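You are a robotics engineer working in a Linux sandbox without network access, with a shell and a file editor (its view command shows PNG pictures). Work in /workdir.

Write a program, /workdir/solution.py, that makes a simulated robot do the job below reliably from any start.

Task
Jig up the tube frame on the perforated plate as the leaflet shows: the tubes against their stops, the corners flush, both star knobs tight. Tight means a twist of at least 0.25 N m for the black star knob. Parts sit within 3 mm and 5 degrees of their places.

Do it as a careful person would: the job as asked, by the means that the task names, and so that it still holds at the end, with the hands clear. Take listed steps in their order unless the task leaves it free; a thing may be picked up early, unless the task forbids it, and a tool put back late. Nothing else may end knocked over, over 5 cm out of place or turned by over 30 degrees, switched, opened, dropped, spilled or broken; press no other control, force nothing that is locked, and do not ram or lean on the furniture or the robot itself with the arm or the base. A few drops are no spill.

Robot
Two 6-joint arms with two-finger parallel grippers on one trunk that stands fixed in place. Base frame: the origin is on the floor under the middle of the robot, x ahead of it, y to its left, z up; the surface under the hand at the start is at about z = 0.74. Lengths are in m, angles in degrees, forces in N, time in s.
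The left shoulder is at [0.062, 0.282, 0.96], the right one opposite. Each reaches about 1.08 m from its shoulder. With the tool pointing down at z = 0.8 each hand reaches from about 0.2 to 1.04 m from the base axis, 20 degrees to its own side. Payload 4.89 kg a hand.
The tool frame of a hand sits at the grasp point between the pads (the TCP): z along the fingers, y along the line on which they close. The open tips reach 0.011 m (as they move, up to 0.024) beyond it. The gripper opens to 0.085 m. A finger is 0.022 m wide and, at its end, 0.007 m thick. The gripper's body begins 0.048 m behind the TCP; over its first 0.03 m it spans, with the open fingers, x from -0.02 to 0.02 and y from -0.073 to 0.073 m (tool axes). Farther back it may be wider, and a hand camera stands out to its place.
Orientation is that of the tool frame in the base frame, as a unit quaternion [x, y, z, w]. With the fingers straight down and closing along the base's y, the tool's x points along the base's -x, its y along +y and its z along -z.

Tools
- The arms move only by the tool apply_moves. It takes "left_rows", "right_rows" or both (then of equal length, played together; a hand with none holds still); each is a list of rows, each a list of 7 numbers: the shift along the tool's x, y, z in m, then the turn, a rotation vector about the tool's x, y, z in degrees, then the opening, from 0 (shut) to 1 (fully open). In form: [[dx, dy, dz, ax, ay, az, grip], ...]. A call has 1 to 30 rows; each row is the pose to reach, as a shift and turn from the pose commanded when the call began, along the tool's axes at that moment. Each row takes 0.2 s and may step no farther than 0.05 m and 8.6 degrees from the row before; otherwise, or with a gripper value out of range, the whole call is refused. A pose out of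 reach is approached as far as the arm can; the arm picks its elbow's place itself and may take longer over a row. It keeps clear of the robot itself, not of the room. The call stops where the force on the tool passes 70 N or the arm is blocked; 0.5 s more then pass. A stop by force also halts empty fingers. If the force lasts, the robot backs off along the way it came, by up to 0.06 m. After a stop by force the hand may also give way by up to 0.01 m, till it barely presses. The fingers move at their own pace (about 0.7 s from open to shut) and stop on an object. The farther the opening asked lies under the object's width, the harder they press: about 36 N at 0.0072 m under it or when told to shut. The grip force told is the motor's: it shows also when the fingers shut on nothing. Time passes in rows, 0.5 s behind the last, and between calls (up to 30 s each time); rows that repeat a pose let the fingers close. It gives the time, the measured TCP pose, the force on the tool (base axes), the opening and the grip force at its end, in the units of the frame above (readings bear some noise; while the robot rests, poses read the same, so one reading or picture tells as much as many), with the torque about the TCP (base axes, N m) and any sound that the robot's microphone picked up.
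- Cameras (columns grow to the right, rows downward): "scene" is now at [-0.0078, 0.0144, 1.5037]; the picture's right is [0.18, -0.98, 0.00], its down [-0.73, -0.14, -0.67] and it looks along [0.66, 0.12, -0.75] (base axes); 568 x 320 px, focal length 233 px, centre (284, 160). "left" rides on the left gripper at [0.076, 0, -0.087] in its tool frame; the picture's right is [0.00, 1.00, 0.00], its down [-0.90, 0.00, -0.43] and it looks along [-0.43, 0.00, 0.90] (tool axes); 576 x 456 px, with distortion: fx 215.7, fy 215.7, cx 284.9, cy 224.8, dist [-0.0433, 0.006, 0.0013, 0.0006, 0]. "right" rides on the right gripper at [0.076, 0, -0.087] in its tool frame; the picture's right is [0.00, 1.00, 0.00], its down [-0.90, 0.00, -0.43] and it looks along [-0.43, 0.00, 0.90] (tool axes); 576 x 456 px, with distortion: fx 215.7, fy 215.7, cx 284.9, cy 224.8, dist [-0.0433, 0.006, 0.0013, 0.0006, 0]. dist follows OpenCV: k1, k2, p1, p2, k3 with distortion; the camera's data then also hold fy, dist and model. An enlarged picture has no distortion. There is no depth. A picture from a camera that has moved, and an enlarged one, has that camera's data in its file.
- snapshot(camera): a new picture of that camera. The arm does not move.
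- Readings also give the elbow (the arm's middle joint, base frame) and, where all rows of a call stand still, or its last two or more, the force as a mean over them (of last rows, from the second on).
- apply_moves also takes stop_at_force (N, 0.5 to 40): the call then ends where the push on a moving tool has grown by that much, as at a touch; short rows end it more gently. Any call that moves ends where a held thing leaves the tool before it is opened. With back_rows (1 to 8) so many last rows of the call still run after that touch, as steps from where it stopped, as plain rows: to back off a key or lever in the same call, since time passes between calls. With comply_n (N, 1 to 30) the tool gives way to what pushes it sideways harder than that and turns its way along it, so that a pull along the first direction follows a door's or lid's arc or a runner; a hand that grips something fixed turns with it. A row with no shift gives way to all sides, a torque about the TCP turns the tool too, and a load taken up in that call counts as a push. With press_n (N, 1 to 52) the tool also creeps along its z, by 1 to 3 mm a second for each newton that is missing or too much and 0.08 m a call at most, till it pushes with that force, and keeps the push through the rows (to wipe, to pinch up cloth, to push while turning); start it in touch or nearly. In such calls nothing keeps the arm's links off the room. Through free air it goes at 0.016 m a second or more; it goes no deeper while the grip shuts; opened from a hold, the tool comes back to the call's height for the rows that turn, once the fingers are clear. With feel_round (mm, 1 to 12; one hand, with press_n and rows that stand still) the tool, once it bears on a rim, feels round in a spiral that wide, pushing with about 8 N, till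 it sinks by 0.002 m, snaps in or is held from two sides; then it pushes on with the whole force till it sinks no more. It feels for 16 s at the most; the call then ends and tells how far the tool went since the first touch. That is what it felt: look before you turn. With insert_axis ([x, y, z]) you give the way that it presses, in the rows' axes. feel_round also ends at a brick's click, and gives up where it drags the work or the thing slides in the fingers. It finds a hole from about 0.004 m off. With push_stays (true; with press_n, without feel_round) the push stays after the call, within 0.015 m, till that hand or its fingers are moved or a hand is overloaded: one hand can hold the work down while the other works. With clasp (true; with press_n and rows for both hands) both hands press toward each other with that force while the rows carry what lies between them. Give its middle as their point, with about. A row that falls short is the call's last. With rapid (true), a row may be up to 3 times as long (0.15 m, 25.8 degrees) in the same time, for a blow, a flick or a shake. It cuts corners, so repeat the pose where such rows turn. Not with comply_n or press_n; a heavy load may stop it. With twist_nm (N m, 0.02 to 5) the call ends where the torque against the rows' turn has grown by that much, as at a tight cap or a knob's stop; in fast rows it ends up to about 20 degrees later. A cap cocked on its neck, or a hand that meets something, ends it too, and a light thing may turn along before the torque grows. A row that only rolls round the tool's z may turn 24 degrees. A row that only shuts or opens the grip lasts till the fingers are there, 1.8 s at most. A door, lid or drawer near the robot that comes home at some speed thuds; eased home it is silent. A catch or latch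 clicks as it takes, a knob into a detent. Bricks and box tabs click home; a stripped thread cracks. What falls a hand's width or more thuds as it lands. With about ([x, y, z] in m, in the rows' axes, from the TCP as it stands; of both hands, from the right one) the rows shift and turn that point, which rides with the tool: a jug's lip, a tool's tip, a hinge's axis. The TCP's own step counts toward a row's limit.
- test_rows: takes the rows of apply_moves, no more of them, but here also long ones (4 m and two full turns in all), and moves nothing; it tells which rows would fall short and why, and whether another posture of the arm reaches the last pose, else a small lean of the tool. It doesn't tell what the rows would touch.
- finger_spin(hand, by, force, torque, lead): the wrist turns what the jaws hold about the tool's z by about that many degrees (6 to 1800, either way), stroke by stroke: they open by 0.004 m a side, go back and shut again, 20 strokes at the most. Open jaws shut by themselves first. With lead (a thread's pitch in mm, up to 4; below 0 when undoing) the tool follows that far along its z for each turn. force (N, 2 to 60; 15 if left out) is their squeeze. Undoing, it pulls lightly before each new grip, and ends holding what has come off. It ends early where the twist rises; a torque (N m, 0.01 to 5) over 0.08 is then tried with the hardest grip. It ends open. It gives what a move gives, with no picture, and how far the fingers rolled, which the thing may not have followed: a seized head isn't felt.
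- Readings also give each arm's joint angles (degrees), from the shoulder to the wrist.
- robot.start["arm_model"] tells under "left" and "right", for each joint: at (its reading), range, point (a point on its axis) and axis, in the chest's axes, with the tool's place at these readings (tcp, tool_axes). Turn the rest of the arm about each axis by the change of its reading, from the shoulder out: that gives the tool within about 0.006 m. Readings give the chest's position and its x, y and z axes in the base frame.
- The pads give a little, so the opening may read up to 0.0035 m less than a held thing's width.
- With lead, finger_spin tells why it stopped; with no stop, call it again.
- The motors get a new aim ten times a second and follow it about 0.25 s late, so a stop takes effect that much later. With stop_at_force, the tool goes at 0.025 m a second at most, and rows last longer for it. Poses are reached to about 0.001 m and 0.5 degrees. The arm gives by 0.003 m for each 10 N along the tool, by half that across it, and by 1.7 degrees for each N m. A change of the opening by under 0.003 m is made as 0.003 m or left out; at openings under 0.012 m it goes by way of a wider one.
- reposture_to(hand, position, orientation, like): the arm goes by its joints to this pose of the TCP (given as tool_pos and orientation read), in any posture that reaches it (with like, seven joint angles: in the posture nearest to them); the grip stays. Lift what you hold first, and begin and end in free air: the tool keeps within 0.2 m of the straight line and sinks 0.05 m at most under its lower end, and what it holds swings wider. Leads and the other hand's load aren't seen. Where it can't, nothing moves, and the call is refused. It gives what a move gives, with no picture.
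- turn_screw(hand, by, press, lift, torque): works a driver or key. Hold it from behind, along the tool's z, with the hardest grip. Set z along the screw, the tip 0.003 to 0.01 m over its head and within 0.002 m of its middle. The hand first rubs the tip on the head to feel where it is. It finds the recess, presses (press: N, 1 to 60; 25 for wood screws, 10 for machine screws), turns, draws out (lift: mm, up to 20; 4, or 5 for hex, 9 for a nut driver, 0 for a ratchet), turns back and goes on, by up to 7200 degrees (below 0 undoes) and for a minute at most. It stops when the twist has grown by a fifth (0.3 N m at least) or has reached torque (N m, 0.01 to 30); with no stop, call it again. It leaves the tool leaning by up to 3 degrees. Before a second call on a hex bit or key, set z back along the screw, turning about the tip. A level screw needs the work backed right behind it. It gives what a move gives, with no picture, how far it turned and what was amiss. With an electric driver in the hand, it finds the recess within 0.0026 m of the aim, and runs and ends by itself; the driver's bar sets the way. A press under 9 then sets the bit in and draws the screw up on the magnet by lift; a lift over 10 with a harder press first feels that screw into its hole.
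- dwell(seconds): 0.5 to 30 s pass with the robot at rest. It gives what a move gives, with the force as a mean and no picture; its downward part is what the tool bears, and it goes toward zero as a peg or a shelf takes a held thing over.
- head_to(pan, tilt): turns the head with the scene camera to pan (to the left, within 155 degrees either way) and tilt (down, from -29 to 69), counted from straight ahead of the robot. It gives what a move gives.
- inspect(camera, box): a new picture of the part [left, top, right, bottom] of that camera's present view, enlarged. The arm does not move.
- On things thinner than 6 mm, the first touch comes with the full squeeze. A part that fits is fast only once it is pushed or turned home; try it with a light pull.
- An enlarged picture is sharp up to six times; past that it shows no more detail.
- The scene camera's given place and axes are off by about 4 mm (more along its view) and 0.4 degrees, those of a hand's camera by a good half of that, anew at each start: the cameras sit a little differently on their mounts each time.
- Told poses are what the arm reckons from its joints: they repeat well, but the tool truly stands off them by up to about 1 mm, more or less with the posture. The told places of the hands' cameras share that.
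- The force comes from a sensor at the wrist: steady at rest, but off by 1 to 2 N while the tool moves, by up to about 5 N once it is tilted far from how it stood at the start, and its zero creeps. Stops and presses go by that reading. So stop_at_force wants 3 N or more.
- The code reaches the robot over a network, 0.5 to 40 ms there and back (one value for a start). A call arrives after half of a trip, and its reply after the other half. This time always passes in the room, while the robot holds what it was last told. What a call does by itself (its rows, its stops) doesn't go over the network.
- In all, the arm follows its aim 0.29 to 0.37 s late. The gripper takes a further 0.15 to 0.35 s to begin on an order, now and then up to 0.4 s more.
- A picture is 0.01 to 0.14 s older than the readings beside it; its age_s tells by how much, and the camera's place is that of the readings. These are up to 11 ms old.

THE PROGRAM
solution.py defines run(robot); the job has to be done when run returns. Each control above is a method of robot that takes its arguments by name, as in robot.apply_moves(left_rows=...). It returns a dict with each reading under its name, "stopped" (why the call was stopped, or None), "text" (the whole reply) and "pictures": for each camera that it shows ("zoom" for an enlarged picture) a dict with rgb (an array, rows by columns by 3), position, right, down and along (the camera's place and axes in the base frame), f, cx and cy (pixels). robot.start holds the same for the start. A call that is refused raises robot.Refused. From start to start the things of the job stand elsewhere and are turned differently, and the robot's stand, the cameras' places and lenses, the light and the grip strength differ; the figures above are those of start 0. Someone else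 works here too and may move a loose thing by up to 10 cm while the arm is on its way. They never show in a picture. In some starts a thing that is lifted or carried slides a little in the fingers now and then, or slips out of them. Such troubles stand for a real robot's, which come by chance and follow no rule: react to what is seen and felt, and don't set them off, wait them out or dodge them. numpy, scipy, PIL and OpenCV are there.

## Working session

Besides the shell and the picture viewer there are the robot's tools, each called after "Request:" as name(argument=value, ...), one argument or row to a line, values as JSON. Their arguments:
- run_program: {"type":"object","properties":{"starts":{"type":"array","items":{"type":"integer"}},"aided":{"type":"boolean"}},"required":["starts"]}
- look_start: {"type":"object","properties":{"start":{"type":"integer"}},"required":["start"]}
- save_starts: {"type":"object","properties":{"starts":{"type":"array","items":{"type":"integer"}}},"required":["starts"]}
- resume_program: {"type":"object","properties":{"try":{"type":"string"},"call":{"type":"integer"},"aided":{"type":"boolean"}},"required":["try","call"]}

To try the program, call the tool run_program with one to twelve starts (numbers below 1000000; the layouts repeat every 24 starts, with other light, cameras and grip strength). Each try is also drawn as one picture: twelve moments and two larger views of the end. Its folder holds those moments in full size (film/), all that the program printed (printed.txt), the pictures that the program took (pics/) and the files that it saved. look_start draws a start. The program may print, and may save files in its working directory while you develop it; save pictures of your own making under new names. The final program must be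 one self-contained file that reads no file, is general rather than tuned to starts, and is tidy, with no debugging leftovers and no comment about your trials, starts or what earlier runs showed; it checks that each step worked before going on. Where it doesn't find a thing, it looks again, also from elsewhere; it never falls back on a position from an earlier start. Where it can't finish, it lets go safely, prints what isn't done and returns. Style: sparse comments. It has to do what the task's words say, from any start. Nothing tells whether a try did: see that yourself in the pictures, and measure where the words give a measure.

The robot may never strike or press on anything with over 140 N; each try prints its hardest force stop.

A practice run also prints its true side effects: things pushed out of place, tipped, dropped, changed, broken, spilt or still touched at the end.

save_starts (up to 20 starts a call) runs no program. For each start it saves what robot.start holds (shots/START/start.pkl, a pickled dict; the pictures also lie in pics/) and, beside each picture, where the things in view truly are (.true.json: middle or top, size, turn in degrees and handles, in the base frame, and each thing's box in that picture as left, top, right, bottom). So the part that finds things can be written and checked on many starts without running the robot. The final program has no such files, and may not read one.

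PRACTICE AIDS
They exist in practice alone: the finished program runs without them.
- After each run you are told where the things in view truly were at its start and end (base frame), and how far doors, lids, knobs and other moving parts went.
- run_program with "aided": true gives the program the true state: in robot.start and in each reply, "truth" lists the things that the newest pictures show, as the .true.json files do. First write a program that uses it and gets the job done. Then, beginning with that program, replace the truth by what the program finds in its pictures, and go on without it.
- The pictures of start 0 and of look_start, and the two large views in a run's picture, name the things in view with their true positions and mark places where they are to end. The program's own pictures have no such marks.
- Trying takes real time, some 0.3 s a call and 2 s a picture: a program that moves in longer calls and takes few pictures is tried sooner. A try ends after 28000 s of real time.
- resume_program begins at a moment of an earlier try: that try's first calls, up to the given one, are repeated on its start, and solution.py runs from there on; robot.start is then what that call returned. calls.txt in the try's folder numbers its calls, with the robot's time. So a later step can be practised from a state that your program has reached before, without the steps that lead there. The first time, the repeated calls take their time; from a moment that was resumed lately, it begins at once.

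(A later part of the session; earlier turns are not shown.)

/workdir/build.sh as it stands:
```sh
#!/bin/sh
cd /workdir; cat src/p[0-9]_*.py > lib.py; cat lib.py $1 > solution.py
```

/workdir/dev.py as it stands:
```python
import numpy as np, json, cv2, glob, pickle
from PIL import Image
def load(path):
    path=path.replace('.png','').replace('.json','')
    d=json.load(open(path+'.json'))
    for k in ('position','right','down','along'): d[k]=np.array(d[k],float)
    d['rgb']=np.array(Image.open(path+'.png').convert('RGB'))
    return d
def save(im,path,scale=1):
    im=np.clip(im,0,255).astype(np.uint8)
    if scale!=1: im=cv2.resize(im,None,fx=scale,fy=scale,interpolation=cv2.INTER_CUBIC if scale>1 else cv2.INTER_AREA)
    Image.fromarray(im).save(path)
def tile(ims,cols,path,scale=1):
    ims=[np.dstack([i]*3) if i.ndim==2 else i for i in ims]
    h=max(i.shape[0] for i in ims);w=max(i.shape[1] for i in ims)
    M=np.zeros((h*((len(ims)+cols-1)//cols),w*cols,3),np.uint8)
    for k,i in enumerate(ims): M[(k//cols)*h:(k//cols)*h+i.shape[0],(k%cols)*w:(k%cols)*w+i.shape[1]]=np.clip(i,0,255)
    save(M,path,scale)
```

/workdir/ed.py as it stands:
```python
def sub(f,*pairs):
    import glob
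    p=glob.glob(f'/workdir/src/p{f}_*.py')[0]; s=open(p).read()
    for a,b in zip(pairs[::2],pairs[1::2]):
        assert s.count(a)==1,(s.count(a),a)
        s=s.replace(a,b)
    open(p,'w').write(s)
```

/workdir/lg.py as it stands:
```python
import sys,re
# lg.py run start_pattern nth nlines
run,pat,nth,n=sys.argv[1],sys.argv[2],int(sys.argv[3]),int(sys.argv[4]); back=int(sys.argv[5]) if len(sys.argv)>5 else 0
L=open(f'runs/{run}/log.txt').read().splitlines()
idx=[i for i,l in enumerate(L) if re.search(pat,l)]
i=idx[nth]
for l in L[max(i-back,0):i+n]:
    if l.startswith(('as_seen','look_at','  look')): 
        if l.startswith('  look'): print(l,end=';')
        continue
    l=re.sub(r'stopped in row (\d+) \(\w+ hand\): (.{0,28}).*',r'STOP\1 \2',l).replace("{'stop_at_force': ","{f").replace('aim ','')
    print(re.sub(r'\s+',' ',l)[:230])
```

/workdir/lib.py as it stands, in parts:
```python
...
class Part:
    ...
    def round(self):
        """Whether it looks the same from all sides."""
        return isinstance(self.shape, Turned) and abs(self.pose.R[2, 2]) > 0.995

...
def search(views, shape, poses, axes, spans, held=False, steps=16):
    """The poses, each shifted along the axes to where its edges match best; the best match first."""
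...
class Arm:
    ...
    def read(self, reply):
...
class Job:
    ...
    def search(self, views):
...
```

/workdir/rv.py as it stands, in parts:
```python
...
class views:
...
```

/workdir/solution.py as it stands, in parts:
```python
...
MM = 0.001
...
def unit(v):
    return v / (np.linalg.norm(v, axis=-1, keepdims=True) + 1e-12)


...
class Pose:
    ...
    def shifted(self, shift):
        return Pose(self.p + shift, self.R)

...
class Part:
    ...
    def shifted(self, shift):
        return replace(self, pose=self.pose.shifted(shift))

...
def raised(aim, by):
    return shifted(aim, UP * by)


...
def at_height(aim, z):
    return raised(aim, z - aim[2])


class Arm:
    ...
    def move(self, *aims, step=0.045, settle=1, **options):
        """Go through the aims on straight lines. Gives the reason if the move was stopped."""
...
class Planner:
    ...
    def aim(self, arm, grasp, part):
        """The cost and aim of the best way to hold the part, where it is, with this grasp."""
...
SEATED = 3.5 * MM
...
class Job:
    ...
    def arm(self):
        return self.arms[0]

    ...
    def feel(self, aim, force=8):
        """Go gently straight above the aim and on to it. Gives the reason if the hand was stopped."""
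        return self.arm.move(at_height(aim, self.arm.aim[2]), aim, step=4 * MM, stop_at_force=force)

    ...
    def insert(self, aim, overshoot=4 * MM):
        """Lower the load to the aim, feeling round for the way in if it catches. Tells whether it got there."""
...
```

Request:
run_program(
  starts=[2,3,4,8,11,14],
  aided=true,
)

```text
start 2: the program ran to its end; ended at 885 s after 493 calls; force stops 0; side effects: none; picture: runs/033_start2/film.png
truly, at the start (base frame, m): silver stop middle [0.57, 0.28, 0.766], turned -90.0 degrees; silver stop middle [0.529, 0.202, 0.76], turned 138.0 degrees; silver stop middle [0.62, 0.28, 0.766], turned -90.0 degrees; silver stop middle [0.62, 0.23, 0.766], turned -90.0 degrees; silver stop middle [0.67, 0.28, 0.766], turned -90.0 degrees; silver stop middle [0.67, 0.23, 0.766], turned -90.0 degrees; brass locating pin middle [0.851, -0.034, 0.764], turned -113.0 degrees; brass locating pin middle [0.754, 0.517, 0.764], turned 73.0 degrees; long square tube middle [0.688, -0.203, 0.752], turned 8.0 degrees; short square tube middle [0.616, -0.36, 0.752], turned -138.0 degrees; orange clamp bar middle [0.595, 0.337, 0.746], turned 99.0 degrees; thrust ring middle [0.573, 0.487, 0.744], turned -124.0 degrees; long square tube middle [0.708, -0.277, 0.752], turned 1.0 degrees; short square tube middle [0.896, -0.351, 0.752], turned -26.0 degrees; orange clamp bar middle [0.621, 0.409, 0.746], turned -89.0 degrees; thrust ring middle [0.746, 0.405, 0.744], turned -148.0 degrees
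truly, at the end (base frame, m): silver stop middle [0.795, -0.1, 0.784], turned -101.0 degrees; silver stop middle [0.595, 0.1, 0.784], turned 130.0 degrees; silver stop middle [0.795, 0.1, 0.784], turned -103.0 degrees; silver stop middle [0.595, -0.1, 0.784], turned -102.0 degrees; silver stop middle [0.695, -0.15, 0.784], turned -135.0 degrees; silver stop middle [0.695, 0.15, 0.784], turned -105.0 degrees; brass locating pin middle [0.645, 0.0, 0.788], turned -105.0 degrees; brass locating pin middle [0.745, 0.0, 0.788], turned 36.0 degrees; long square tube middle [0.62, 0.0, 0.794], turned 90.0 degrees; short square tube middle [0.695, 0.125, 0.794], turned 179.0 degrees; orange clamp bar middle [0.696, -0.1, 0.813], turned 90.0 degrees; thrust ring middle [0.695, -0.1, 0.823], turned -179.0 degrees; long square tube middle [0.77, 0.0, 0.794], turned 90.0 degrees; short square tube middle [0.695, -0.125, 0.794], turned 0.0 degrees; orange clamp bar middle [0.695, 0.1, 0.813], turned -90.0 degrees; thrust ring middle [0.695, 0.1, 0.823], turned -169.0 degrees
stopped in row 5 (left hand): the held thing left the tool; the commanded pose is now the measured one; looking again
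STUDY ring g0.82 at [-116  488    4] -> ring t0 m1.36 | true t0 err [-1 -1  0]
The frame is jigged up and both knobs are tight.

start 3: the program ran to its end; ended at 1177 s after 636 calls; force stops 0; side effects: none; picture: runs/033_start3/film.png
truly, at the start (base frame, m): silver stop middle [0.741, 0.328, 0.76], turned -97.0 degrees; silver stop middle [0.62, 0.18, 0.766], turned -90.0 degrees; silver stop middle [0.67, 0.23, 0.766], turned -90.0 degrees; silver stop middle [0.67, 0.18, 0.766], turned -90.0 degrees; silver stop middle [0.812, 0.252, 0.76], turned -128.0 degrees; silver stop middle [0.72, 0.18, 0.766], turned -90.0 degrees; brass locating pin middle [0.578, 0.105, 0.764], turned -47.0 degrees; brass locating pin middle [0.605, -0.098, 0.764], turned 16.0 degrees; long square tube middle [0.711, -0.256, 0.752], turned 10.0 degrees; short square tube middle [0.692, -0.457, 0.752], turned -23.0 degrees; orange clamp bar middle [0.841, 0.513, 0.746], turned -99.0 degrees; thrust ring middle [0.897, 0.215, 0.744], turned -72.0 degrees; long square tube middle [0.695, -0.365, 0.752], turned 12.0 degrees; short square tube middle [0.876, -0.449, 0.752], turned 3.0 degrees; orange clamp bar middle [0.713, 0.416, 0.746], turned 105.0 degrees; thrust ring middle [0.629, 0.299, 0.744], turned 142.0 degrees
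truly, at the end (base frame, m): silver stop middle [0.845, -0.15, 0.784], turned -125.0 degrees; silver stop middle [0.645, 0.05, 0.784], turned -98.0 degrees; silver stop middle [0.745, -0.2, 0.784], turned -88.0 degrees; silver stop middle [0.645, -0.15, 0.784], turned -113.0 degrees; silver stop middle [0.845, 0.05, 0.784], turned -144.0 degrees; silver stop middle [0.745, 0.1, 0.784], turned -124.0 degrees; brass locating pin middle [0.795, -0.05, 0.788], turned -115.0 degrees; brass locating pin middle [0.695, -0.05, 0.788], turned -14.0 degrees; long square tube middle [0.82, -0.049, 0.794], turned 90.0 degrees; short square tube middle [0.745, 0.075, 0.794], turned 0.0 degrees; orange clamp bar middle [0.746, -0.15, 0.813], turned -90.0 degrees; thrust ring middle [0.745, 0.05, 0.823], turned -88.0 degrees; long square tube middle [0.67, -0.049, 0.794], turned 90.0 degrees; short square tube middle [0.745, -0.175, 0.794], turned 0.0 degrees; orange clamp bar middle [0.745, 0.049, 0.813], turned 90.0 degrees; thrust ring middle [0.745, -0.15, 0.823], turned 113.0 degrees
stopped in row 3 (left hand): the held thing left the tool; the commanded pose is now the measured one; looking again
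STUDY stop g0.74 at [ 68 302  20] -> stop t0 m1.24 | true t0 err [0 0 0]
stopped in row 4 (left hand): the held thing left the tool; the commanded pose is now the measured one; looking again
STUDY pin g0.81 at [-171  124   13] -> pin t80 m1.13 | true t79 err [0 0 1]
the long tube was missed; looking again
STUDY long tube g0.79 at [ -59 -272   12] -> long tube t0 m1.46 | true t0 err [1 0 0]
the hand fell short; looking again
The frame is jigged up and both knobs are tight.

start 4: the program ran to its end; ended at 924 s after 523 calls; force stops 0; side effects: none; picture: runs/033_start4/film.png
truly, at the start (base frame, m): silver stop middle [0.417, 0.303, 0.76], turned 64.0 degrees; silver stop middle [0.397, 0.211, 0.752], turned 92.0 degrees; silver stop middle [0.52, 0.28, 0.766], turned -90.0 degrees; silver stop middle [0.52, 0.23, 0.766], turned -90.0 degrees; silver stop middle [0.57, 0.28, 0.766], turned -90.0 degrees; silver stop middle [0.57, 0.23, 0.766], turned -90.0 degrees; brass locating pin middle [0.521, 0.51, 0.764], turned 19.0 degrees; brass locating pin middle [0.788, 0.27, 0.764], turned -163.0 degrees; long square tube middle [0.554, -0.203, 0.752], turned -11.0 degrees; short square tube middle [0.481, -0.369, 0.752], turned 134.0 degrees; orange clamp bar middle [0.531, 0.359, 0.746], turned -90.0 degrees; thrust ring middle [0.589, 0.527, 0.744], turned 41.0 degrees; long square tube middle [0.576, -0.279, 0.752], turned 2.0 degrees; short square tube middle [0.849, -0.351, 0.752], turned 141.0 degrees; orange clamp bar middle [0.494, 0.421, 0.746], turned -92.0 degrees; thrust ring middle [0.776, 0.378, 0.744], turned 162.0 degrees
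truly, at the end (base frame, m): silver stop middle [0.695, 0.1, 0.784], turned 56.0 degrees; silver stop middle [0.695, -0.1, 0.784], turned -86.0 degrees; silver stop middle [0.595, -0.15, 0.784], turned -127.0 degrees; silver stop middle [0.495, 0.1, 0.784], turned -99.0 degrees; silver stop middle [0.595, 0.15, 0.784], turned -124.0 degrees; silver stop middle [0.495, -0.1, 0.784], turned -103.0 degrees; brass locating pin middle [0.645, 0.0, 0.788], turned -26.0 degrees; brass locating pin middle [0.545, 0.0, 0.788], turned 167.0 degrees; long square tube middle [0.52, 0.0, 0.794], turned -90.0 degrees; short square tube middle [0.595, 0.125, 0.794], turned -180.0 degrees; orange clamp bar middle [0.596, -0.1, 0.813], turned -90.0 degrees; thrust ring middle [0.595, -0.1, 0.823], turned -14.0 degrees; long square tube middle [0.67, 0.0, 0.794], turned 90.0 degrees; short square tube middle [0.594, -0.125, 0.794], turned 180.0 degrees; orange clamp bar middle [0.596, 0.099, 0.813], turned -90.0 degrees; thrust ring middle [0.595, 0.099, 0.823], turned 132.0 degrees
stopped in row 4 (left hand): the held thing left the tool; the commanded pose is now the measured one; looking again
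STUDY bar g0.76 at [-65 361   6] -> bar t0 m1.87 | true t0 err [0 0 0]
The frame is jigged up and both knobs are tight.

start 8: the program ran to its end; ended at 946 s after 507 calls; force stops 0; side effects: none; picture: runs/033_start8/film.png
truly, at the start (base frame, m): silver stop middle [0.67, 0.28, 0.766], turned -90.0 degrees; silver stop middle [0.619, 0.098, 0.752], turned -63.0 degrees; silver stop middle [0.72, 0.28, 0.766], turned -90.0 degrees; silver stop middle [0.72, 0.23, 0.766], turned -90.0 degrees; silver stop middle [0.77, 0.28, 0.766], turned -90.0 degrees; silver stop middle [0.77, 0.23, 0.766], turned -90.0 degrees; brass locating pin middle [0.927, 0.41, 0.764], turned 131.0 degrees; brass locating pin middle [0.854, 0.225, 0.764], turned -162.0 degrees; long square tube middle [0.763, -0.207, 0.752], turned 12.0 degrees; short square tube middle [0.717, -0.384, 0.752], turned -14.0 degrees; orange clamp bar middle [0.792, 0.366, 0.746], turned -90.0 degrees; thrust ring middle [0.674, 0.516, 0.744], turned -17.0 degrees; long square tube middle [0.884, -0.298, 0.752], turned -1.0 degrees; short square tube middle [0.95, -0.363, 0.752], turned 18.0 degrees; orange clamp bar middle [0.748, 0.432, 0.746], turned -91.0 degrees; thrust ring middle [0.978, 0.511, 0.744], turned -57.0 degrees
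truly, at the end (base frame, m): silver stop middle [0.895, 0.1, 0.784], turned -102.0 degrees; silver stop middle [0.895, -0.1, 0.784], turned -117.0 degrees; silver stop middle [0.795, -0.15, 0.784], turned -148.0 degrees; silver stop middle [0.695, 0.1, 0.784], turned -75.0 degrees; silver stop middle [0.795, 0.15, 0.784], turned -125.0 degrees; silver stop middle [0.695, -0.1, 0.784], turned -89.0 degrees; brass locating pin middle [0.845, 0.0, 0.788], turned 109.0 degrees; brass locating pin middle [0.745, 0.0, 0.788], turned 175.0 degrees; long square tube middle [0.72, 0.0, 0.794], turned 90.0 degrees; short square tube middle [0.795, -0.126, 0.794], turned 0.0 degrees; orange clamp bar middle [0.796, 0.1, 0.813], turned -90.0 degrees; thrust ring middle [0.795, 0.099, 0.823], turned -61.0 degrees; long square tube middle [0.87, 0.001, 0.794], turned 90.0 degrees; short square tube middle [0.795, 0.125, 0.794], turned -1.0 degrees; orange clamp bar middle [0.795, -0.1, 0.813], turned -90.0 degrees; thrust ring middle [0.795, -0.1, 0.823], turned -95.0 degrees
the ring is no longer there; looking again
STUDY ring g0.83 at [-158  566    4] -> ring t0 m1.30 | true t0 err [2 1 0]
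The frame is jigged up and both knobs are tight.

start 11: the program ran to its end; ended at 802 s after 445 calls; force stops 0; side effects: none; picture: runs/033_start11/film.png
truly, at the start (base frame, m): silver stop middle [0.57, 0.28, 0.766], turned -90.0 degrees; silver stop middle [0.527, 0.241, 0.76], turned -145.0 degrees; silver stop middle [0.62, 0.28, 0.766], turned -90.0 degrees; silver stop middle [0.62, 0.23, 0.766], turned -90.0 degrees; silver stop middle [0.67, 0.28, 0.766], turned -90.0 degrees; silver stop middle [0.67, 0.23, 0.766], turned -90.0 degrees; brass locating pin middle [0.548, 0.075, 0.764], turned -37.0 degrees; brass locating pin middle [0.521, 0.409, 0.764], turned 73.0 degrees; long square tube middle [0.72, -0.202, 0.752], turned 8.0 degrees; short square tube middle [0.593, -0.364, 0.752], turned 3.0 degrees; orange clamp bar middle [0.641, 0.355, 0.746], turned -93.0 degrees; thrust ring middle [0.989, 0.241, 0.744], turned 180.0 degrees; long square tube middle [0.653, -0.293, 0.752], turned -3.0 degrees; short square tube middle [0.833, -0.411, 0.752], turned 118.0 degrees; orange clamp bar middle [0.641, 0.444, 0.746], turned -90.0 degrees; thrust ring middle [0.576, 0.547, 0.744], turned 125.0 degrees
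truly, at the end (base frame, m): silver stop middle [0.795, -0.1, 0.784], turned -101.0 degrees; silver stop middle [0.695, -0.15, 0.784], turned 176.0 degrees; silver stop middle [0.795, 0.1, 0.784], turned -98.0 degrees; silver stop middle [0.595, 0.1, 0.784], turned -97.0 degrees; silver stop middle [0.695, 0.15, 0.784], turned -135.0 degrees; silver stop middle [0.595, -0.1, 0.784], turned -103.0 degrees; brass locating pin middle [0.645, 0.0, 0.788], turned -52.0 degrees; brass locating pin middle [0.745, 0.0, 0.788], turned 43.0 degrees; long square tube middle [0.62, 0.0, 0.794], turned 90.0 degrees; short square tube middle [0.695, 0.125, 0.794], turned 0.0 degrees; orange clamp bar middle [0.694, 0.099, 0.813], turned -90.0 degrees; thrust ring middle [0.695, -0.1, 0.823], turned 150.0 degrees; long square tube middle [0.77, 0.001, 0.794], turned 90.0 degrees; short square tube middle [0.695, -0.125, 0.794], turned -180.0 degrees; orange clamp bar middle [0.696, -0.1, 0.813], turned -90.0 degrees; thrust ring middle [0.695, 0.1, 0.823], turned 87.0 degrees
The frame is jigged up and both knobs are tight.

start 14: the program ran to its end; ended at 1326 s after 722 calls; force stops 0; side effects: none; picture: runs/033_start14/film.png
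truly, at the start (base frame, m): silver stop middle [0.52, 0.23, 0.766], turned -90.0 degrees; silver stop middle [0.508, 0.105, 0.76], turned -57.0 degrees; silver stop middle [0.522, 0.284, 0.76], turned 90.0 degrees; silver stop middle [0.57, 0.18, 0.766], turned -90.0 degrees; silver stop middle [0.62, 0.23, 0.766], turned -90.0 degrees; silver stop middle [0.62, 0.18, 0.766], turned -90.0 degrees; brass locating pin middle [0.696, 0.361, 0.764], turned -5.0 degrees; brass locating pin middle [0.789, 0.022, 0.764], turned 113.0 degrees; long square tube middle [0.667, -0.258, 0.752], turned -6.0 degrees; short square tube middle [0.606, -0.427, 0.752], turned 144.0 degrees; orange clamp bar middle [0.8, 0.495, 0.746], turned 140.0 degrees; thrust ring middle [0.597, 0.322, 0.744], turned -98.0 degrees; long square tube middle [0.615, -0.333, 0.752], turned -3.0 degrees; short square tube middle [0.763, -0.409, 0.752], turned -166.0 degrees; orange clamp bar middle [0.574, 0.383, 0.746], turned -98.0 degrees; thrust ring middle [0.607, 0.443, 0.744], turned 179.0 degrees
truly, at the end (base frame, m): silver stop middle [0.645, -0.2, 0.784], turned -123.0 degrees; silver stop middle [0.745, -0.15, 0.784], turned -12.0 degrees; silver stop middle [0.745, 0.05, 0.784], turned 76.0 degrees; silver stop middle [0.545, 0.05, 0.784], turned -102.0 degrees; silver stop middle [0.645, 0.1, 0.784], turned -125.0 degrees; silver stop middle [0.545, -0.15, 0.784], turned -100.0 degrees; brass locating pin middle [0.695, -0.05, 0.788], turned -43.0 degrees; brass locating pin middle [0.595, -0.05, 0.788], turned 91.0 degrees; long square tube middle [0.57, -0.049, 0.794], turned 90.0 degrees; short square tube middle [0.644, -0.175, 0.794], turned -180.0 degrees; orange clamp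 bar middle [0.645, -0.15, 0.813], turned 90.0 degrees; thrust ring middle [0.645, 0.05, 0.823], turned -120.0 degrees; long square tube middle [0.72, -0.05, 0.794], turned 90.0 degrees; short square tube middle [0.645, 0.075, 0.794], turned 180.0 degrees; orange clamp bar middle [0.645, 0.05, 0.813], turned -90.0 degrees; thrust ring middle [0.645, -0.149, 0.823], turned 126.0 degrees
stopped in row 8 (right hand): the held thing left the tool; the commanded pose is now the measured one; looking again
STUDY stop g0.54 at [-84  81  54] -> stop t90 m1.04 | true t90 err [ 0  0 -1]
stopped in row 5 (left hand): the held thing left the tool; the commanded pose is now the measured one; looking again
STUDY stop g0.59 at [ 412 -640   12] -> None
STUDY stop g0.51 at [-42  91  54] -> stop t90 m0.89 | true t90 err [-1  0 -1]
stopped in row 6 (right hand): the held thing left the tool; the commanded pose is now the measured one; looking again
STUDY short tube g0.78 at [  94 -238   12] -> short tube t0 m1.79 | true t0 err [-1  0  0]
the bar was missed; looking again
STUDY bar g0.77 at [ 83 570   6] -> bar t0 m1.83 | true t0 err [0 0 0]
stopped in row 5 (left hand): the held thing left the tool; the commanded pose is now the measured one; looking again
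STUDY knob g0.73 at [ 90 273  13] -> knob t180 m1.35
The frame is jigged up and both knobs are tight.
```

```bash
cd /workdir; python lg.py 033_start3 "long tube was missed" 0 4 22 | cut -c1-260; echo; python lg.py 033_start3 "fell short" 0 6 22 | cut -c1-260
```

```text
 -> insert True
 t453.6 r n6 {f5} [ 0.8208 -0.0806 0.8253] [90.1 -0.6] w24.8 F[-3.1 1. -2.3] T[-0.18 -0.01 0.2 ] 
 t455.4 r n6 {f10} [ 0.8205 -0.0804 0.8124] [90. -0.1] w24.8 F[-4.4 1.3 3.1] T[0.18 0.24 0.03] 
 t457.1 r n1 [ 0.8205 -0.0805 0.8126] [90. -0.1] w35.6 F[0.5 0.7 0.6] T[-0.11 0.05 0.03] 
check <long tube [ 0.8198 -0.0493 0.7945] b90.4 t0 m0.00> [ 0.8205 -0.0805 0.9502 90.0002 -0.081 ]
 t458.1 r n2 [ 0.8213 -0.0806 0.8384] [90. -0.6] w35.6 F[0.2 0.5 0.3] T[-0.08 0.03 0. ] 
 t459.9 r n6 [ 0.8203 -0.0804 0.9502] [89.8 -0. ] w35.6 F[-0.2 0.2 0. ] T[-0.04 -0.04 0.01] 
  look #74; -> as_seen <long tube [ 0.82 -0.0504 0.7945] b90.3 t0 m0.00>
 confirmed <long tube [ 0.8203 -0.0484 0.7945] b90.3 t0 m0.93> d [0.29 1.98 0. ]
step_toward <long tube [ 0.6698 -0.0503 0.7945] b90.4 t0 m0.00>
take [right <long tube [ 0.7112 -0.2561 0.7525] b10.6 t0 m0.71> pick[ 0.6719 -0.2635 0.7706 10.6398 0. ] place[ 0.67 -0.0903 0.8126 90.381 0. ] open0.035 c2.3]
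 t463.6 r n13 [ 0.6722 -0.264 0.9076] [10.8 0.3] w35.6 F[0. 0.5 0.6] T[-0.09 0.01 0.01] 
  look #75; confirmed <long tube [ 0.7111 -0.2555 0.7525] b10.7 t0 m0.91> d [-0.06 0.54 0. ]
 -> look_at [-0.001 0.001 0. ]
 t465.5 r n5 [ 0.6793 -0.2617 0.8173] [10.8 -0.2] w35.6 F[0.3 0.5 0.8] T[-0.07 0.04 0.04] 
 t468.9 r n14 {f6} [ 0.68 -0.2609 0.7701] [10.8 0. ] w35.6 F[0.5 0.2 0.8] T[-0.04 0.07 0.04] 
 t470.3 r n1 [ 0.68 -0.2608 0.7702] [10.3 0. ] w0.0 F[0.5 0.7 1.1] T[-0.13 0.07 0.04] 
 t471.7 r n1 [ 0.68 -0.2608 0.7702] [10.3 0. ] w34.8 F[-0.1 0.2 1. ] T[-0.06 -0.03 0.04] 
 ! take Surprise('the long tube was missed')
 ! step_toward Surprise('the long tube was missed')
look_again 0
empty_hand

 <long tube [ 0.6856 -0.3216 0.7525] b9.3 t0 m1.46>
check <long tube [ 0.8198 -0.0493 0.7945] b90.4 t0 m0.00> [ 0.8198 -0.0493 0.9521 16.0147 0. ]
 t557.6 r n11 [ 0.819 -0.0482 0.952 ] [16.3 0.1] w85.2 F[-0.3 0.1 0.9] T[-0.04 -0.07 0.02] 
  look #90; -> as_seen <long tube [ 0.82 -0.05 0.7945] b90.4 t0 m0.00>
 confirmed <long tube [ 0.8203 -0.047 0.7945] b90.5 t0 m0.50> d [0.29 3. 0. ]
step_toward <long tube [ 0.8198 -0.0493 0.7945] b90.4 t0 m0.00>
take [right <long tube [ 0.82 -0.0463 0.7945] b90.4 t0 m0.50> pick[ 0.8203 -0.0783 0.8126 90.4302 0. ] place[ 0.8828 -0.6298 0.7706 -0. 0. ] open0.035 c1.8]
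 t562.6 r n13 [ 0.8207 -0.0789 0.9507] [90.2 -0.1] w34.8 F[0.1 0.2 0.8] T[-0.05 0.02 0.02] 
  look #91; confirmed <long tube [ 0.8203 -0.0482 0.7945] b90.3 t0 m0.90> d [ 0.27 -1.97 0. ]
 -> look_at [-0.0001 -0.001 0. ]
 t564.7 r n6 [ 0.8199 -0.0798 0.8421] [90.2 -0.1] w34.8 F[0.5 0.3 0.9] T[-0.06 0.06 0.02] 
 t567.4 r n10 {f6} [ 0.8209 -0.0809 0.8127] [90.2 -0.1] w34.8 F[0.2 0.4 1. ] T[-0.07 0.03 0.04] 
 t568.8 r n1 [ 0.8204 -0.0809 0.8126] [90.5 0.1] w25.2 F[-0.4 0. 1.4] T[-0.03 0.08 -0.07] 
 -> take [right <long tube [ 0.8204 -0.0473 0.7945] b90.3 t0 m0.50> pick[ 0.8206 -0.0793 0.8126 90.3053 0. ] place[ 0.8828 -0.6298 0.7706 -0. 0. ] open0.035 c1.8]
set_down [ 0.8828 -0.6298 0.7706 -0. 0. ] <long tube [ 0.9148 -0.6298 0.7525] b0.0 t0 m0.00>
 t571.6 r n9 [ 0.8195 -0.0807 1.0815] [90.5 -0. ] w25.2 F[ 0.6 -0.1 -3.4] T[-0.13 0.07 0.01] 
 t575.9 r n17 [ 0.8807 -0.6225 1.08 ] [1.3 0.5] w24.8 F[ 0. 0.4 -3.4] T[-0.08 0.14 0.01] 
 t576.7 r n2 [ 0.8801 -0.6248 1.0794] [0.8 0.7] w24.8 F[ 0.4 0. -3.4] T[0. 0.17 0.01] 
 ! set_down Surprise('the hand fell short')
 ! step_toward Surprise('the hand fell short')
look_again 0
empty_hand
 t578.1 r n4 [ 0.88 -0.6251 1.0793] [0.8 0.7] w24.8 F[ 0.9 0.3 -3.3] T[-0.06 0.26 0.02] 
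set_down [ 0.8828 -0.6298 0.7706 -0. 0. ] <long tube [ 0.9148 -0.6298 0.7525] b0.0 t0 m0.00>
```

```bash
cd /workdir && python lg.py 033_start14 "bar was missed" 0 3 16 | cut -c1-260; grep -h "'stop_at_force': 15" runs/033_*/log.txt | cut -c1-200
```

```text
  look #112; -> as_seen <bar [0.6446 0.05 0.813 ] b0.1 t0 m0.00>
 confirmed <bar [0.645 0.0497 0.813 ] b-0.4 t0 m0.76> d [ 0.37 -0.29 0. ]
step_toward <bar [ 0.6438 -0.15 0.813 ] b0.1 t0 m0.00>
take [left <bar [0.7999 0.4945 0.746 ] b50.2 t0 m0.71> pick[ 0.7999 0.4945 0.7647 50.1943 0. ] place[ 0.6438 -0.15 0.8317 0.1331 0. ] open0.050 c0.2]
 t718.2 l n12 [0.8 0.4944 0.8795] [50.1 0.3] w50.4 F[0.5 0.1 0.2] T[0.02 0.09 0. ] 
 t719.7 l n4 [0.8001 0.4939 0.8474] [50.1 -0. ] w50.4 F[0.9 0.1 0.6] T[-0.01 0.15 0.04] 
  look #113; confirmed <bar [0.7995 0.4944 0.746 ] b50.2 t0 m0.96> d [-0.41 -0.16 0. ]
 -> look_at [0. 0. 0.]
 t721.5 l n5 [0.7989 0.495 0.7844] [50.6 -0.3] w50.4 F[0.6 0.3 0.3] T[-0.04 0.12 0.02] 
 t723.5 l n7 {f6} [0.8 0.495 0.7651] [50.1 -0. ] w50.4 F[0.5 0. 0.5] T[0.01 0.11 0.03] 
 t725.2 l n1 [0.8001 0.495 0.7652] [50.1 -0. ] w0.0 F[ 0.2 -0.3 0.5] T[0.03 0.06 0.02] 
 t726.6 l n1 [0.8001 0.495 0.7652] [50.1 -0. ] w50.4 F[ 0.4 -0.2 0.4] T[0.01 0.1 0.01] 
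 ! take Surprise('the bar was missed')
 ! step_toward Surprise('the bar was missed')
look_again 0
  t521.4 l n3 {'stop_at_force': 15} aim [0.7913 0.2015 0.7753] [-89.7  -0.1] w43.2 F[-0.6  0.5 -0.5] T[-0.05 -0.08 -0.02]  
  t308.4 r n3 {'stop_at_force': 15} aim [ 0.6477 -0.2161  0.771 ] [7.9 0.2] w24.9 F[-1.4 -0.1  0.5] T[0.05 0.06 0.05]  
  t602.3 l n2 {'stop_at_force': 15} aim [0.8053 0.1981 0.7753] [-90.2   0. ] w44.1 F[ 0.2 -0.2 -0.3] T[ 0.02  0.   -0.01]  
  t349.1 r n5 {'stop_at_force': 15} aim [ 0.6094 -0.2278  0.7726] [168.5  23.6] w24.7 F[2.7 0.7 1.9] T[-0.06  0.65  0.1 ]  
  t341.9 r n4 {'stop_at_force': 15} aim [ 0.7317 -0.2252  0.7707] [11.8  0. ] w24.8 F[-2.   2.2  5.2] T[-0.34  0.42  0.  ]  
```

```bash
cd /workdir && cat t_chk.py; cat rv.py | head -50; python - <<'E'
import pickle
v=pickle.load(open('runs/033_start3/views.pkl','rb'))
for n in (73,74,90,91):
    print(n,[(t['name'],t['centre'],t['yaw']) for t in v[n]['truth'] if 'long' in t['name']])
print({t['name'] for x in v for t in x['truth'] or []})
E
```

```text
"""agree and filled for the checks of placed parts"""
import sys,re
from rv import *
import lib
rec=[]
f0,r0=lib.filled,lib.refine
def rf(*a,**k):
    r=r0(*a,**k); rec.append(r); return r
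lib.refine=rf
from collections import defaultdict
D=defaultdict(list)
for run in sys.argv[1:]:
    V=views(run)
    for i,d in enumerate(V.D):
        ns=d.get('notes',[]); c=[n for n in ns if n['what']=='confirm']
        if len(c)==1 and c[0]['part']!='rack':
            n=c[0]; chk=any(x['what']=='target' for x in ns)
            v=V[i]; p=Part(n['part'],Pose(*n['before'])); r=confirmed(v,p,5*MM)
            pose,ag=rec[-1]; fl=filled(v,Part(p.kind,pose))
            D[p.kind,chk].append((ag,fl,v.pixel_size(p.middle)*1e3))
            if r is None: print(run,i,p.kind,chk,round(ag,2),round(fl,2))
for k in sorted(D):
    a=np.array(D[k]); print(k,len(a),'agree',np.sort(a[:,0])[:5].round(2),'filled',np.sort(a[:,1])[:5].round(2),'px',a[:,2].max().round(2))
"""views of a run"""
import pickle,sys
from lib import *
from dev import *
from ds import overlay
POSES=("told","camera","tool")
class views:
    def __init__(self,run):
        self.D=pickle.load(open(f'runs/{run}/views.pkl','rb'))
        self.F=sorted(glob.glob(f'runs/{run}/pics/*_zoom.png'),key=lambda f:int(f.split('/')[-1].split('_')[0]))
        self.wood={k:View(load(f'runs/{run}/pics/000_{k}')).wood for k in ('left','right')}
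    def __len__(self): return len(self.D)
    def __getitem__(self,i):
        if isinstance(i,slice): return [self[k] for k in range(*i.indices(len(self)))]
        d=self.D[i]
        if d.get('light'):
            R=d['told'][1]
            pic=dict(rgb=np.array(Image.open(self.F[i]).convert('RGB')),position=d['told'][0],right=R[:,0],down=R[:,1],along=R[:,2],f=d['f'],cx=d['centre'][0],cy=d['centre'][1])
            v=View(pic,d['mount'] and Pose(*d['mount']),Pose(*d['tool']),d['opening'],self.wood[d['side']]); v.n=i
        else:
            v=View.__new__(View)
            for k,x in d['state'].items(): setattr(v,k,Pose(*x) if k in POSES and x is not None else x)
            v.rgb=v.rgb.astype(np.float32); v.free=v.free.astype(np.float32)
            v.frame=np.zeros_like(v.free); v.frame[2:-2,2:-2]=1
            v.tensors={};v.colours={}
        v.notes=d.get('notes',[]);v.side=d['side'];v.t=d['t'];v.truth=d.get('truth')
        return v
def part(p): return p and Part(p[0],Pose(p[1],p[2]),p[3])
def bench_of(e):
    s=e['bench']; b=Bench(Pose(*s['plate'])); b.rack=part(s['rack']); b.leaflet=part(s['leaflet']); b.bare=s['bare']; b.corners=s.get('corners',(b.plate.p[:2]+[-.2,-.65],b.plate.p[:2]+[.45,.65]))
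    b.loose=[part(p) for p in s['loose']]; b.placed=[part(p) for p in s['placed']]; b.misses=list(s['misses']); return b
def events(run): return pickle.load(open(f'runs/{run}/events.pkl','rb'))
def draw(v,scale=1.0,only=None):
    im=np.ascontiguousarray(np.clip(v.rgb*(0.8+.2*v.free[...,None]),0,255).astype(np.uint8))
    im=cv2.resize(im,None,fx=scale,fy=scale,interpolation=cv2.INTER_CUBIC)
    for n in v.notes:
        if only and n['what'] not in only: continue
        for key,col in (('before',(255,255,0)),('pose',(0,255,0))):
            if n.get(key) is None or (n['what']=='target'): continue
            p=Pose(*n[key]); held=n['what']=='held'
            if held: p=v.tool@p
            _,uv,_,_=v.outline(SHAPES[n['part']],p,held)
            for q in uv: cv2.circle(im,(int(round(q[0]*scale-.5)),int(round(q[1]*scale-.5))),1 if key=='pose' else 0,col,-1)
    cv2.putText(im,f"#{v.n}",(4,16),0,0.6,(255,0,255),2)
    return im
if __name__=="__main__":
    V=views(sys.argv[1]); ids=[int(a) for a in sys.argv[2:]]
    ims=[draw(V[i]) for i in ids]; print([i.shape for i in ims])
    tile(ims,2,'v/a.png')
73 [('long square tube', [0.711, -0.256, 0.752], 10.0), ('long square tube', [0.82, -0.049, 0.837], 90.0)]
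74 [('long square tube', [0.711, -0.256, 0.752], 10.0), ('long square tube', [0.82, -0.048, 0.794], 90.0)]
90 [('long square tube', [0.685, -0.322, 0.752], 9.0), ('long square tube', [0.82, -0.048, 0.794], 90.0)]
91 [('long square tube', [0.685, -0.322, 0.752], 9.0), ('long square tube', [0.82, -0.048, 0.794], 90.0)]
{'short square tube', 'orange clamp bar', 'thrust ring', 'silver stop', 'brass locating pin', 'long square tube'}
```

```bash
cd /workdir && cat > t_place.py <<'E'
import re,glob,sys,numpy as np
from collections import defaultdict
D=defaultdict(list)
for f in sorted(sum((glob.glob(f'runs/{r}_*/log.txt') for r in sys.argv[1:]),[])):
    L=open(f).read().splitlines(); prev=''
    for i,l in enumerate(L):
        if l.startswith(('fit_in','look_again')): prev=l
        if l.startswith('check <'):
            k=re.match(r'check <([a-z ]+) \[',l).group(1)
            for m in L[i+1:i+12]:
                if 'confirmed' in m:
                    g=re.search(r'm([\d.]+)> d \[(.*)\]',m)
                    if g: D[k,prev[:6]].append((np.array(g.group(2).split(),float)[:2],float(g.group(1)),f.split('/')[1],L[i+1].split()[1]))
                    break
for k,v in sorted(D.items()):
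    d=np.array([x[0] for x in v]); n=np.linalg.norm(d,axis=1)
    print(k,len(v),'mean',d.mean(0).round(2),'sd',d.std(0).round(2),'max',[(v[j][0].round(1).tolist(),v[j][1],v[j][2],v[j][3]) for j in np.argsort(-n)[:3]])
E
python t_place.py 026 027 029 030 033
```

```text
('bar', 'fit_in') 35 mean [ 0.13 -0.05] sd [0.62 0.39] max [([-2.1, -0.3], 0.76, '029_start104', 'l'), ([-1.0, 0.9], 0.74, '033_start8', 'l'), ([1.0, -0.3], 0.76, '033_start2', 'l')]
('bar', 'look_a') 19 mean [0.4  0.01] sd [0.41 0.37] max [([1.0, -0.4], 0.61, '027_start82', 'r'), ([1.0, -0.3], 0.64, '027_start82', 'r'), ([0.8, -0.2], 0.76, '027_start81', 'l')]
('cross plate', 'fit_in') 18 mean [0.35 0.11] sd [0.33 0.25] max [([0.8, 0.2], 0.84, '033_start3', 'r'), ([0.5, 0.6], 0.82, '029_start105', 'r'), ([0.7, 0.2], 0.74, '033_start2', 'r')]
('cross plate', 'look_a') 23 mean [0.21 0.16] sd [0.23 0.28] max [([0.4, 0.6], 0.84, '029_start105', 'l'), ([0.3, 0.6], 0.82, '033_start4', 'l'), ([0.6, 0.1], 0.81, '027_start78', 'l')]
('knob', 'fit_in') 34 mean [ 0.56 -0.23] sd [0.25 0.27] max [([1.2, -0.9], 0.79, '029_start105', 'l'), ([1.2, -0.7], 0.84, '029_start97', 'l'), ([0.7, -0.7], 0.71, '029_start104', 'l')]
('long tube', 'fit_in') 39 mean [0.29 0.26] sd [0.45 0.61] max [([0.3, 2.0], 0.93, '033_start3', 'r'), ([0.6, 1.4], 0.9, '033_start3', 'r'), ([0.8, 1.1], 0.5, '027_start81', 'r')]
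('long tube', 'look_a') 39 mean [-0.09  0.5 ] sd [0.3  0.78] max [([0.3, 3.0], 0.5, '033_start3', 'r'), ([0.1, 2.0], 1.0, '027_start81', 'l'), ([-0.5, 1.7], 0.97, '027_start78', 'l')]
('pin', 'fit_in') 51 mean [ 0.21 -0.07] sd [0.17 0.14] max [([0.8, -0.4], 0.67, '030_start121', 'l'), ([0.7, -0.2], 0.67, '029_start97', 'l'), ([0.5, -0.2], 0.66, '029_start104', 'l')]
('ring', 'fit_in') 34 mean [-0.06  0.1 ] sd [0.4  0.37] max [([-0.7, 0.8], 0.52, '030_start121', 'l'), ([-0.6, 0.7], 0.59, '030_start128', 'l'), ([-0.8, 0.2], 0.52, '029_start97', 'l')]
('short tube', 'fit_in') 36 mean [-0.13 -0.  ] sd [0.7  0.47] max [([2.1, 0.1], 0.5, '030_start121', 'r'), ([1.4, 0.4], 0.55, '033_start4', 'r'), ([1.4, 0.4], 0.47, '027_start79', 'r')]
('short tube', 'look_a') 33 mean [-0.26  0.07] sd [0.41 0.38] max [([-0.9, 0.8], 0.97, '030_start128', 'l'), ([-1.1, -0.0], 0.97, '029_start105', 'l'), ([-0.8, -0.7], 0.97, '029_start97', 'r')]
('stop', 'fit_in') 154 mean [-0.02 -0.02] sd [0.19 0.17] max [([0.7, -0.4], 0.68, '026_start73', 'l'), ([0.5, -0.3], 0.77, '029_start97', 'l'), ([-0.4, 0.4], 0.77, '026_start77', 'l')]
```

```bash
cd /workdir && python lg.py 033_start3 "fit_in.*long tube" 0 24 9 | cut -c1-230; python lg.py 033_start3 "fit_in.*long tube" 1 20 1 | cut -c1-230; python rv.py 033_start3 73 74 90 91
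```

```text
 t435.6 r n11 [ 0.6644 -0.3714 0.9087] [12.7 -0.1] w34.8 F[0.7 0.4 0.7] T[-0.06 0.1 0.02] 
  look #72; confirmed <long tube [ 0.6951 -0.3646 0.7525] b12.6 t0 m0.95> d [-0.88 -0.38 0. ]
 -> look_at [0. 0. 0.]
 t437.7 r n6 [ 0.6649 -0.3714 0.7996] [12.9 -0.1] w34.8 F[0.3 1.3 1. ] T[-0.2 0.03 0.03] 
 t440.3 r n10 {f6} [ 0.6635 -0.3714 0.77 ] [12.4 0.3] w34.8 F[0.1 0.1 1.2] T[-0.04 0.02 0.03] 
 t441.7 r n1 [ 0.6636 -0.3714 0.7702] [12.3 0.3] w25.2 F[-0.4 0.1 0.8] T[-0.01 -0.12 0.01] 
 -> take [right <long tube [ 0.6951 -0.3646 0.7525] b12.6 t0 m0.78> pick[ 0.6639 -0.3715 0.7706 12.5711 0. ] place[ 0.82 -0.0813 0.8126 90.381 0. ] open0.035 c1.6]
fit_in [ 0.82 -0.0813 0.8126 90.381 0. ] <long tube [ 0.8198 -0.0493 0.7945] b90.4 t0 m0.00>
 t443.4 r n5 [ 0.6634 -0.3718 0.8934] [12.4 0.1] w24.8 F[-0.4 0.4 -3.2] T[-0.09 0.06 -0.01] 
 t446.3 r n11 [ 0.8205 -0.0807 0.8948] [90.3 -0. ] w24.8 F[-0.4 1. -2.5] T[-0.26 -0.06 0.03] 
 t447.9 r n5 [ 0.8199 -0.0814 0.8547] [90.3 0.2] w24.8 F[ 0. 0.3 -3.2] T[-0.17 -0.02 0.02] 
  look #73; held long tube d [ 0.27 -0.18 0.25] turn [-0. -1. -0.1] alt [-0.1 -0.1 0. ]
 -> as_seen <long tube [ 0.8197 -0.0501 0.7945] b90.4 t0 m0.00>
 t449.2 r n3 [ 0.8198 -0.0824 0.8543] [90.3 -0.6] w24.8 F[-0.3 0.5 -2.6] T[-0.2 -0.04 0.03] 
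insert [ 0.8169 -0.0815 0.825 90.0711 -0.6342]
 t451.8 r n10 {f8} [ 0.8167 -0.0813 0.8254] [89.8 -0.7] w24.8 F[ 0.1 0.4 -3.1] T[-0.2 0.01 0.02] 
 -> insert True
 t453.6 r n6 {f5} [ 0.8208 -0.0806 0.8253] [90.1 -0.6] w24.8 F[-3.1 1. -2.3] T[-0.18 -0.01 0.2 ] 
 t455.4 r n6 {f10} [ 0.8205 -0.0804 0.8124] [90. -0.1] w24.8 F[-4.4 1.3 3.1] T[0.18 0.24 0.03] 
 t457.1 r n1 [ 0.8205 -0.0805 0.8126] [90. -0.1] w35.6 F[0.5 0.7 0.6] T[-0.11 0.05 0.03] 
check <long tube [ 0.8198 -0.0493 0.7945] b90.4 t0 m0.00> [ 0.8205 -0.0805 0.9502 90.0002 -0.081 ]
 t458.1 r n2 [ 0.8213 -0.0806 0.8384] [90. -0.6] w35.6 F[0.2 0.5 0.3] T[-0.08 0.03 0. ] 
 t459.9 r n6 [ 0.8203 -0.0804 0.9502] [89.8 -0. ] w35.6 F[-0.2 0.2 0. ] T[-0.04 -0.04 0.01] 
  look #74; -> as_seen <long tube [ 0.82 -0.0504 0.7945] b90.3 t0 m0.00>
 confirmed <long tube [ 0.8203 -0.0484 0.7945] b90.3 t0 m0.93> d [0.29 1.98 0. ]
step_toward <long tube [ 0.6698 -0.0503 0.7945] b90.4 t0 m0.00>
take [right <long tube [ 0.7112 -0.2561 0.7525] b10.6 t0 m0.71> pick[ 0.6719 -0.2635 0.7706 10.6398 0. ] place[ 0.67 -0.0903 0.8126 90.381 0. ] open0.035 c2.3]
 -> take [right <long tube [ 0.6851 -0.3209 0.7525] b9.5 t0 m1.46> pick[ 0.6535 -0.3262 0.7706 9.4675 0. ] place[ 0.82 -0.0813 0.8126 90.381 0. ] open0.035 c1.6]
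fit_in [ 0.82 -0.0813 0.8126 90.381 0. ] <long tube [ 0.8198 -0.0493 0.7945] b90.4 t0 m0.00>
 t632.0 r n5 [ 0.6527 -0.3257 0.9 ] [ 9.2 -0.4] w24.8 F[ 0.2 0.1 -3.8] T[-0.05 0.12 0. ] 
 t635.1 r n12 [ 0.8195 -0.08 0.9001] [90.5 -0.5] w24.8 F[ 0. -0.2 -2.6] T[-0.1 -0.02 0.01] 
 t636.7 r n5 [ 0.8199 -0.0815 0.8548] [90.4 0.2] w24.8 F[ 0.3 0.4 -2.4] T[-0.2 0.02 0.02] 
  look #104; held long tube d [0.63 0.18 0.82] turn [ 0. -0.7 0.1] alt [ 0.2 0.4 -0. ]
 -> as_seen <long tube [ 0.8197 -0.0503 0.7945] b90.4 t0 m0.00>
 t638.0 r n3 [ 0.8199 -0.0816 0.8551] [90. -0.7] w24.8 F[ 0.8 0.2 -2.7] T[-0.16 0.1 0.02] 
insert [ 0.8168 -0.0814 0.8258 90.0336 -0.9092]
 t640.6 r n10 {f8} [ 0.8164 -0.0816 0.8255] [90. -1.] w24.8 F[ 0. -0.3 -2.9] T[-0.09 -0.02 0.02] 
 -> insert True
 t642.4 r n6 {f5} [ 0.8205 -0.081 0.8254] [90.1 -1. ] w24.8 F[-1.7 0.5 -2.8] T[-0.2 0.09 0.08] 
 t644.1 r n5 {f10} [ 0.8207 -0.081 0.8125] [90.1 -0.4] w24.8 F[-4.4 -0.3 1.2] T[0.33 0.14 0.21] 
 t645.5 r n1 [ 0.8207 -0.0811 0.8127] [90.1 -0.4] w35.6 F[ 0. -0.2 0.9] T[0.02 0.01 0. ] 
check <long tube [ 0.8198 -0.0493 0.7945] b90.4 t0 m0.00> [ 0.8207 -0.0811 0.9503 90.0807 -0.4049]
 t646.5 r n2 [ 0.8215 -0.0811 0.8391] [90.1 -0.9] w35.6 F[-0.2 0.2 0.4] T[-0.04 -0.05 0.01] 
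 t648.4 r n6 [ 0.8199 -0.0809 0.9507] [90.2 -0.4] w35.6 F[0.6 0.1 0.8] T[-0.03 0.06 -0.01] 
  look #105;
[(454, 576, 3), (454, 576, 3), (454, 576, 3), (454, 576, 3)]
```

View /workdir/v/a.png

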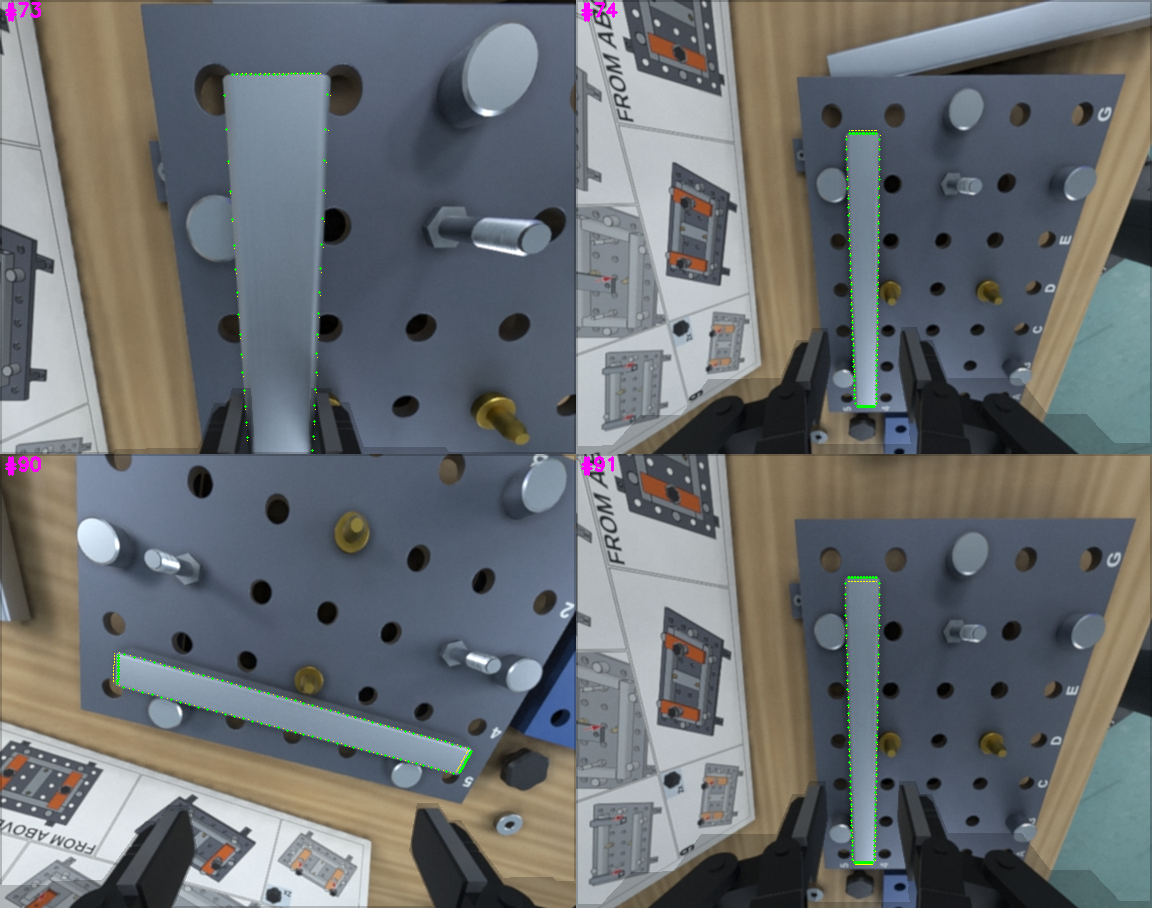

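```bash
cd /workdir && python - <<'E'
from ed import sub
sub(6,'''        outward = unit((goal.pose.p - self.bench.plate.p) * [1, 1, 0])
        slack, height = (2.7 * MM, 12 * MM) if goal.kind == "long tube" else (1.8 * MM, 6 * MM)
        if not self.insert(shifted(raised(aim, height), -slack * outward), overshoot=0):
            return False
        self.arm.move(shifted(self.arm.aim, (slack + 2 * MM) * outward), step=MM, stop_at_force=5)
        self.feel(at_height(self.arm.aim, aim[2] - 4 * MM), 10)
        return self.arm.aim[2] < aim[2] + SEATED
''','''        arm, long = self.arm, goal.kind == "long tube"
        outward = unit((goal.pose.p - self.bench.plate.p) * [1, 1, 0])
        slack, height = (2.7 * MM, 12 * MM) if long else (1.8 * MM, 6 * MM)
        if not self.insert(shifted(raised(aim, height), -slack * outward), overshoot=0):
            return False
        arm.move(shifted(arm.aim, (slack + 2 * MM) * outward), step=MM, stop_at_force=5)
        # Nothing guides a long tube lengthwise, so the hand's drift that way is taken out.
        drift = (arm.aim - aim)[:3] @ goal.axis if long else 0
        self.feel(at_height(shifted(arm.aim, -drift * goal.axis), aim[2] - 4 * MM), 10)
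        return arm.aim[2] < aim[2] + SEATED
''')
E
sh build.sh; awk 'length>120' solution.py; python -m pyflakes solution.py 2>&1 | head; cp -r src src_034
```

```text
python3.13: No module named pyflakes
```

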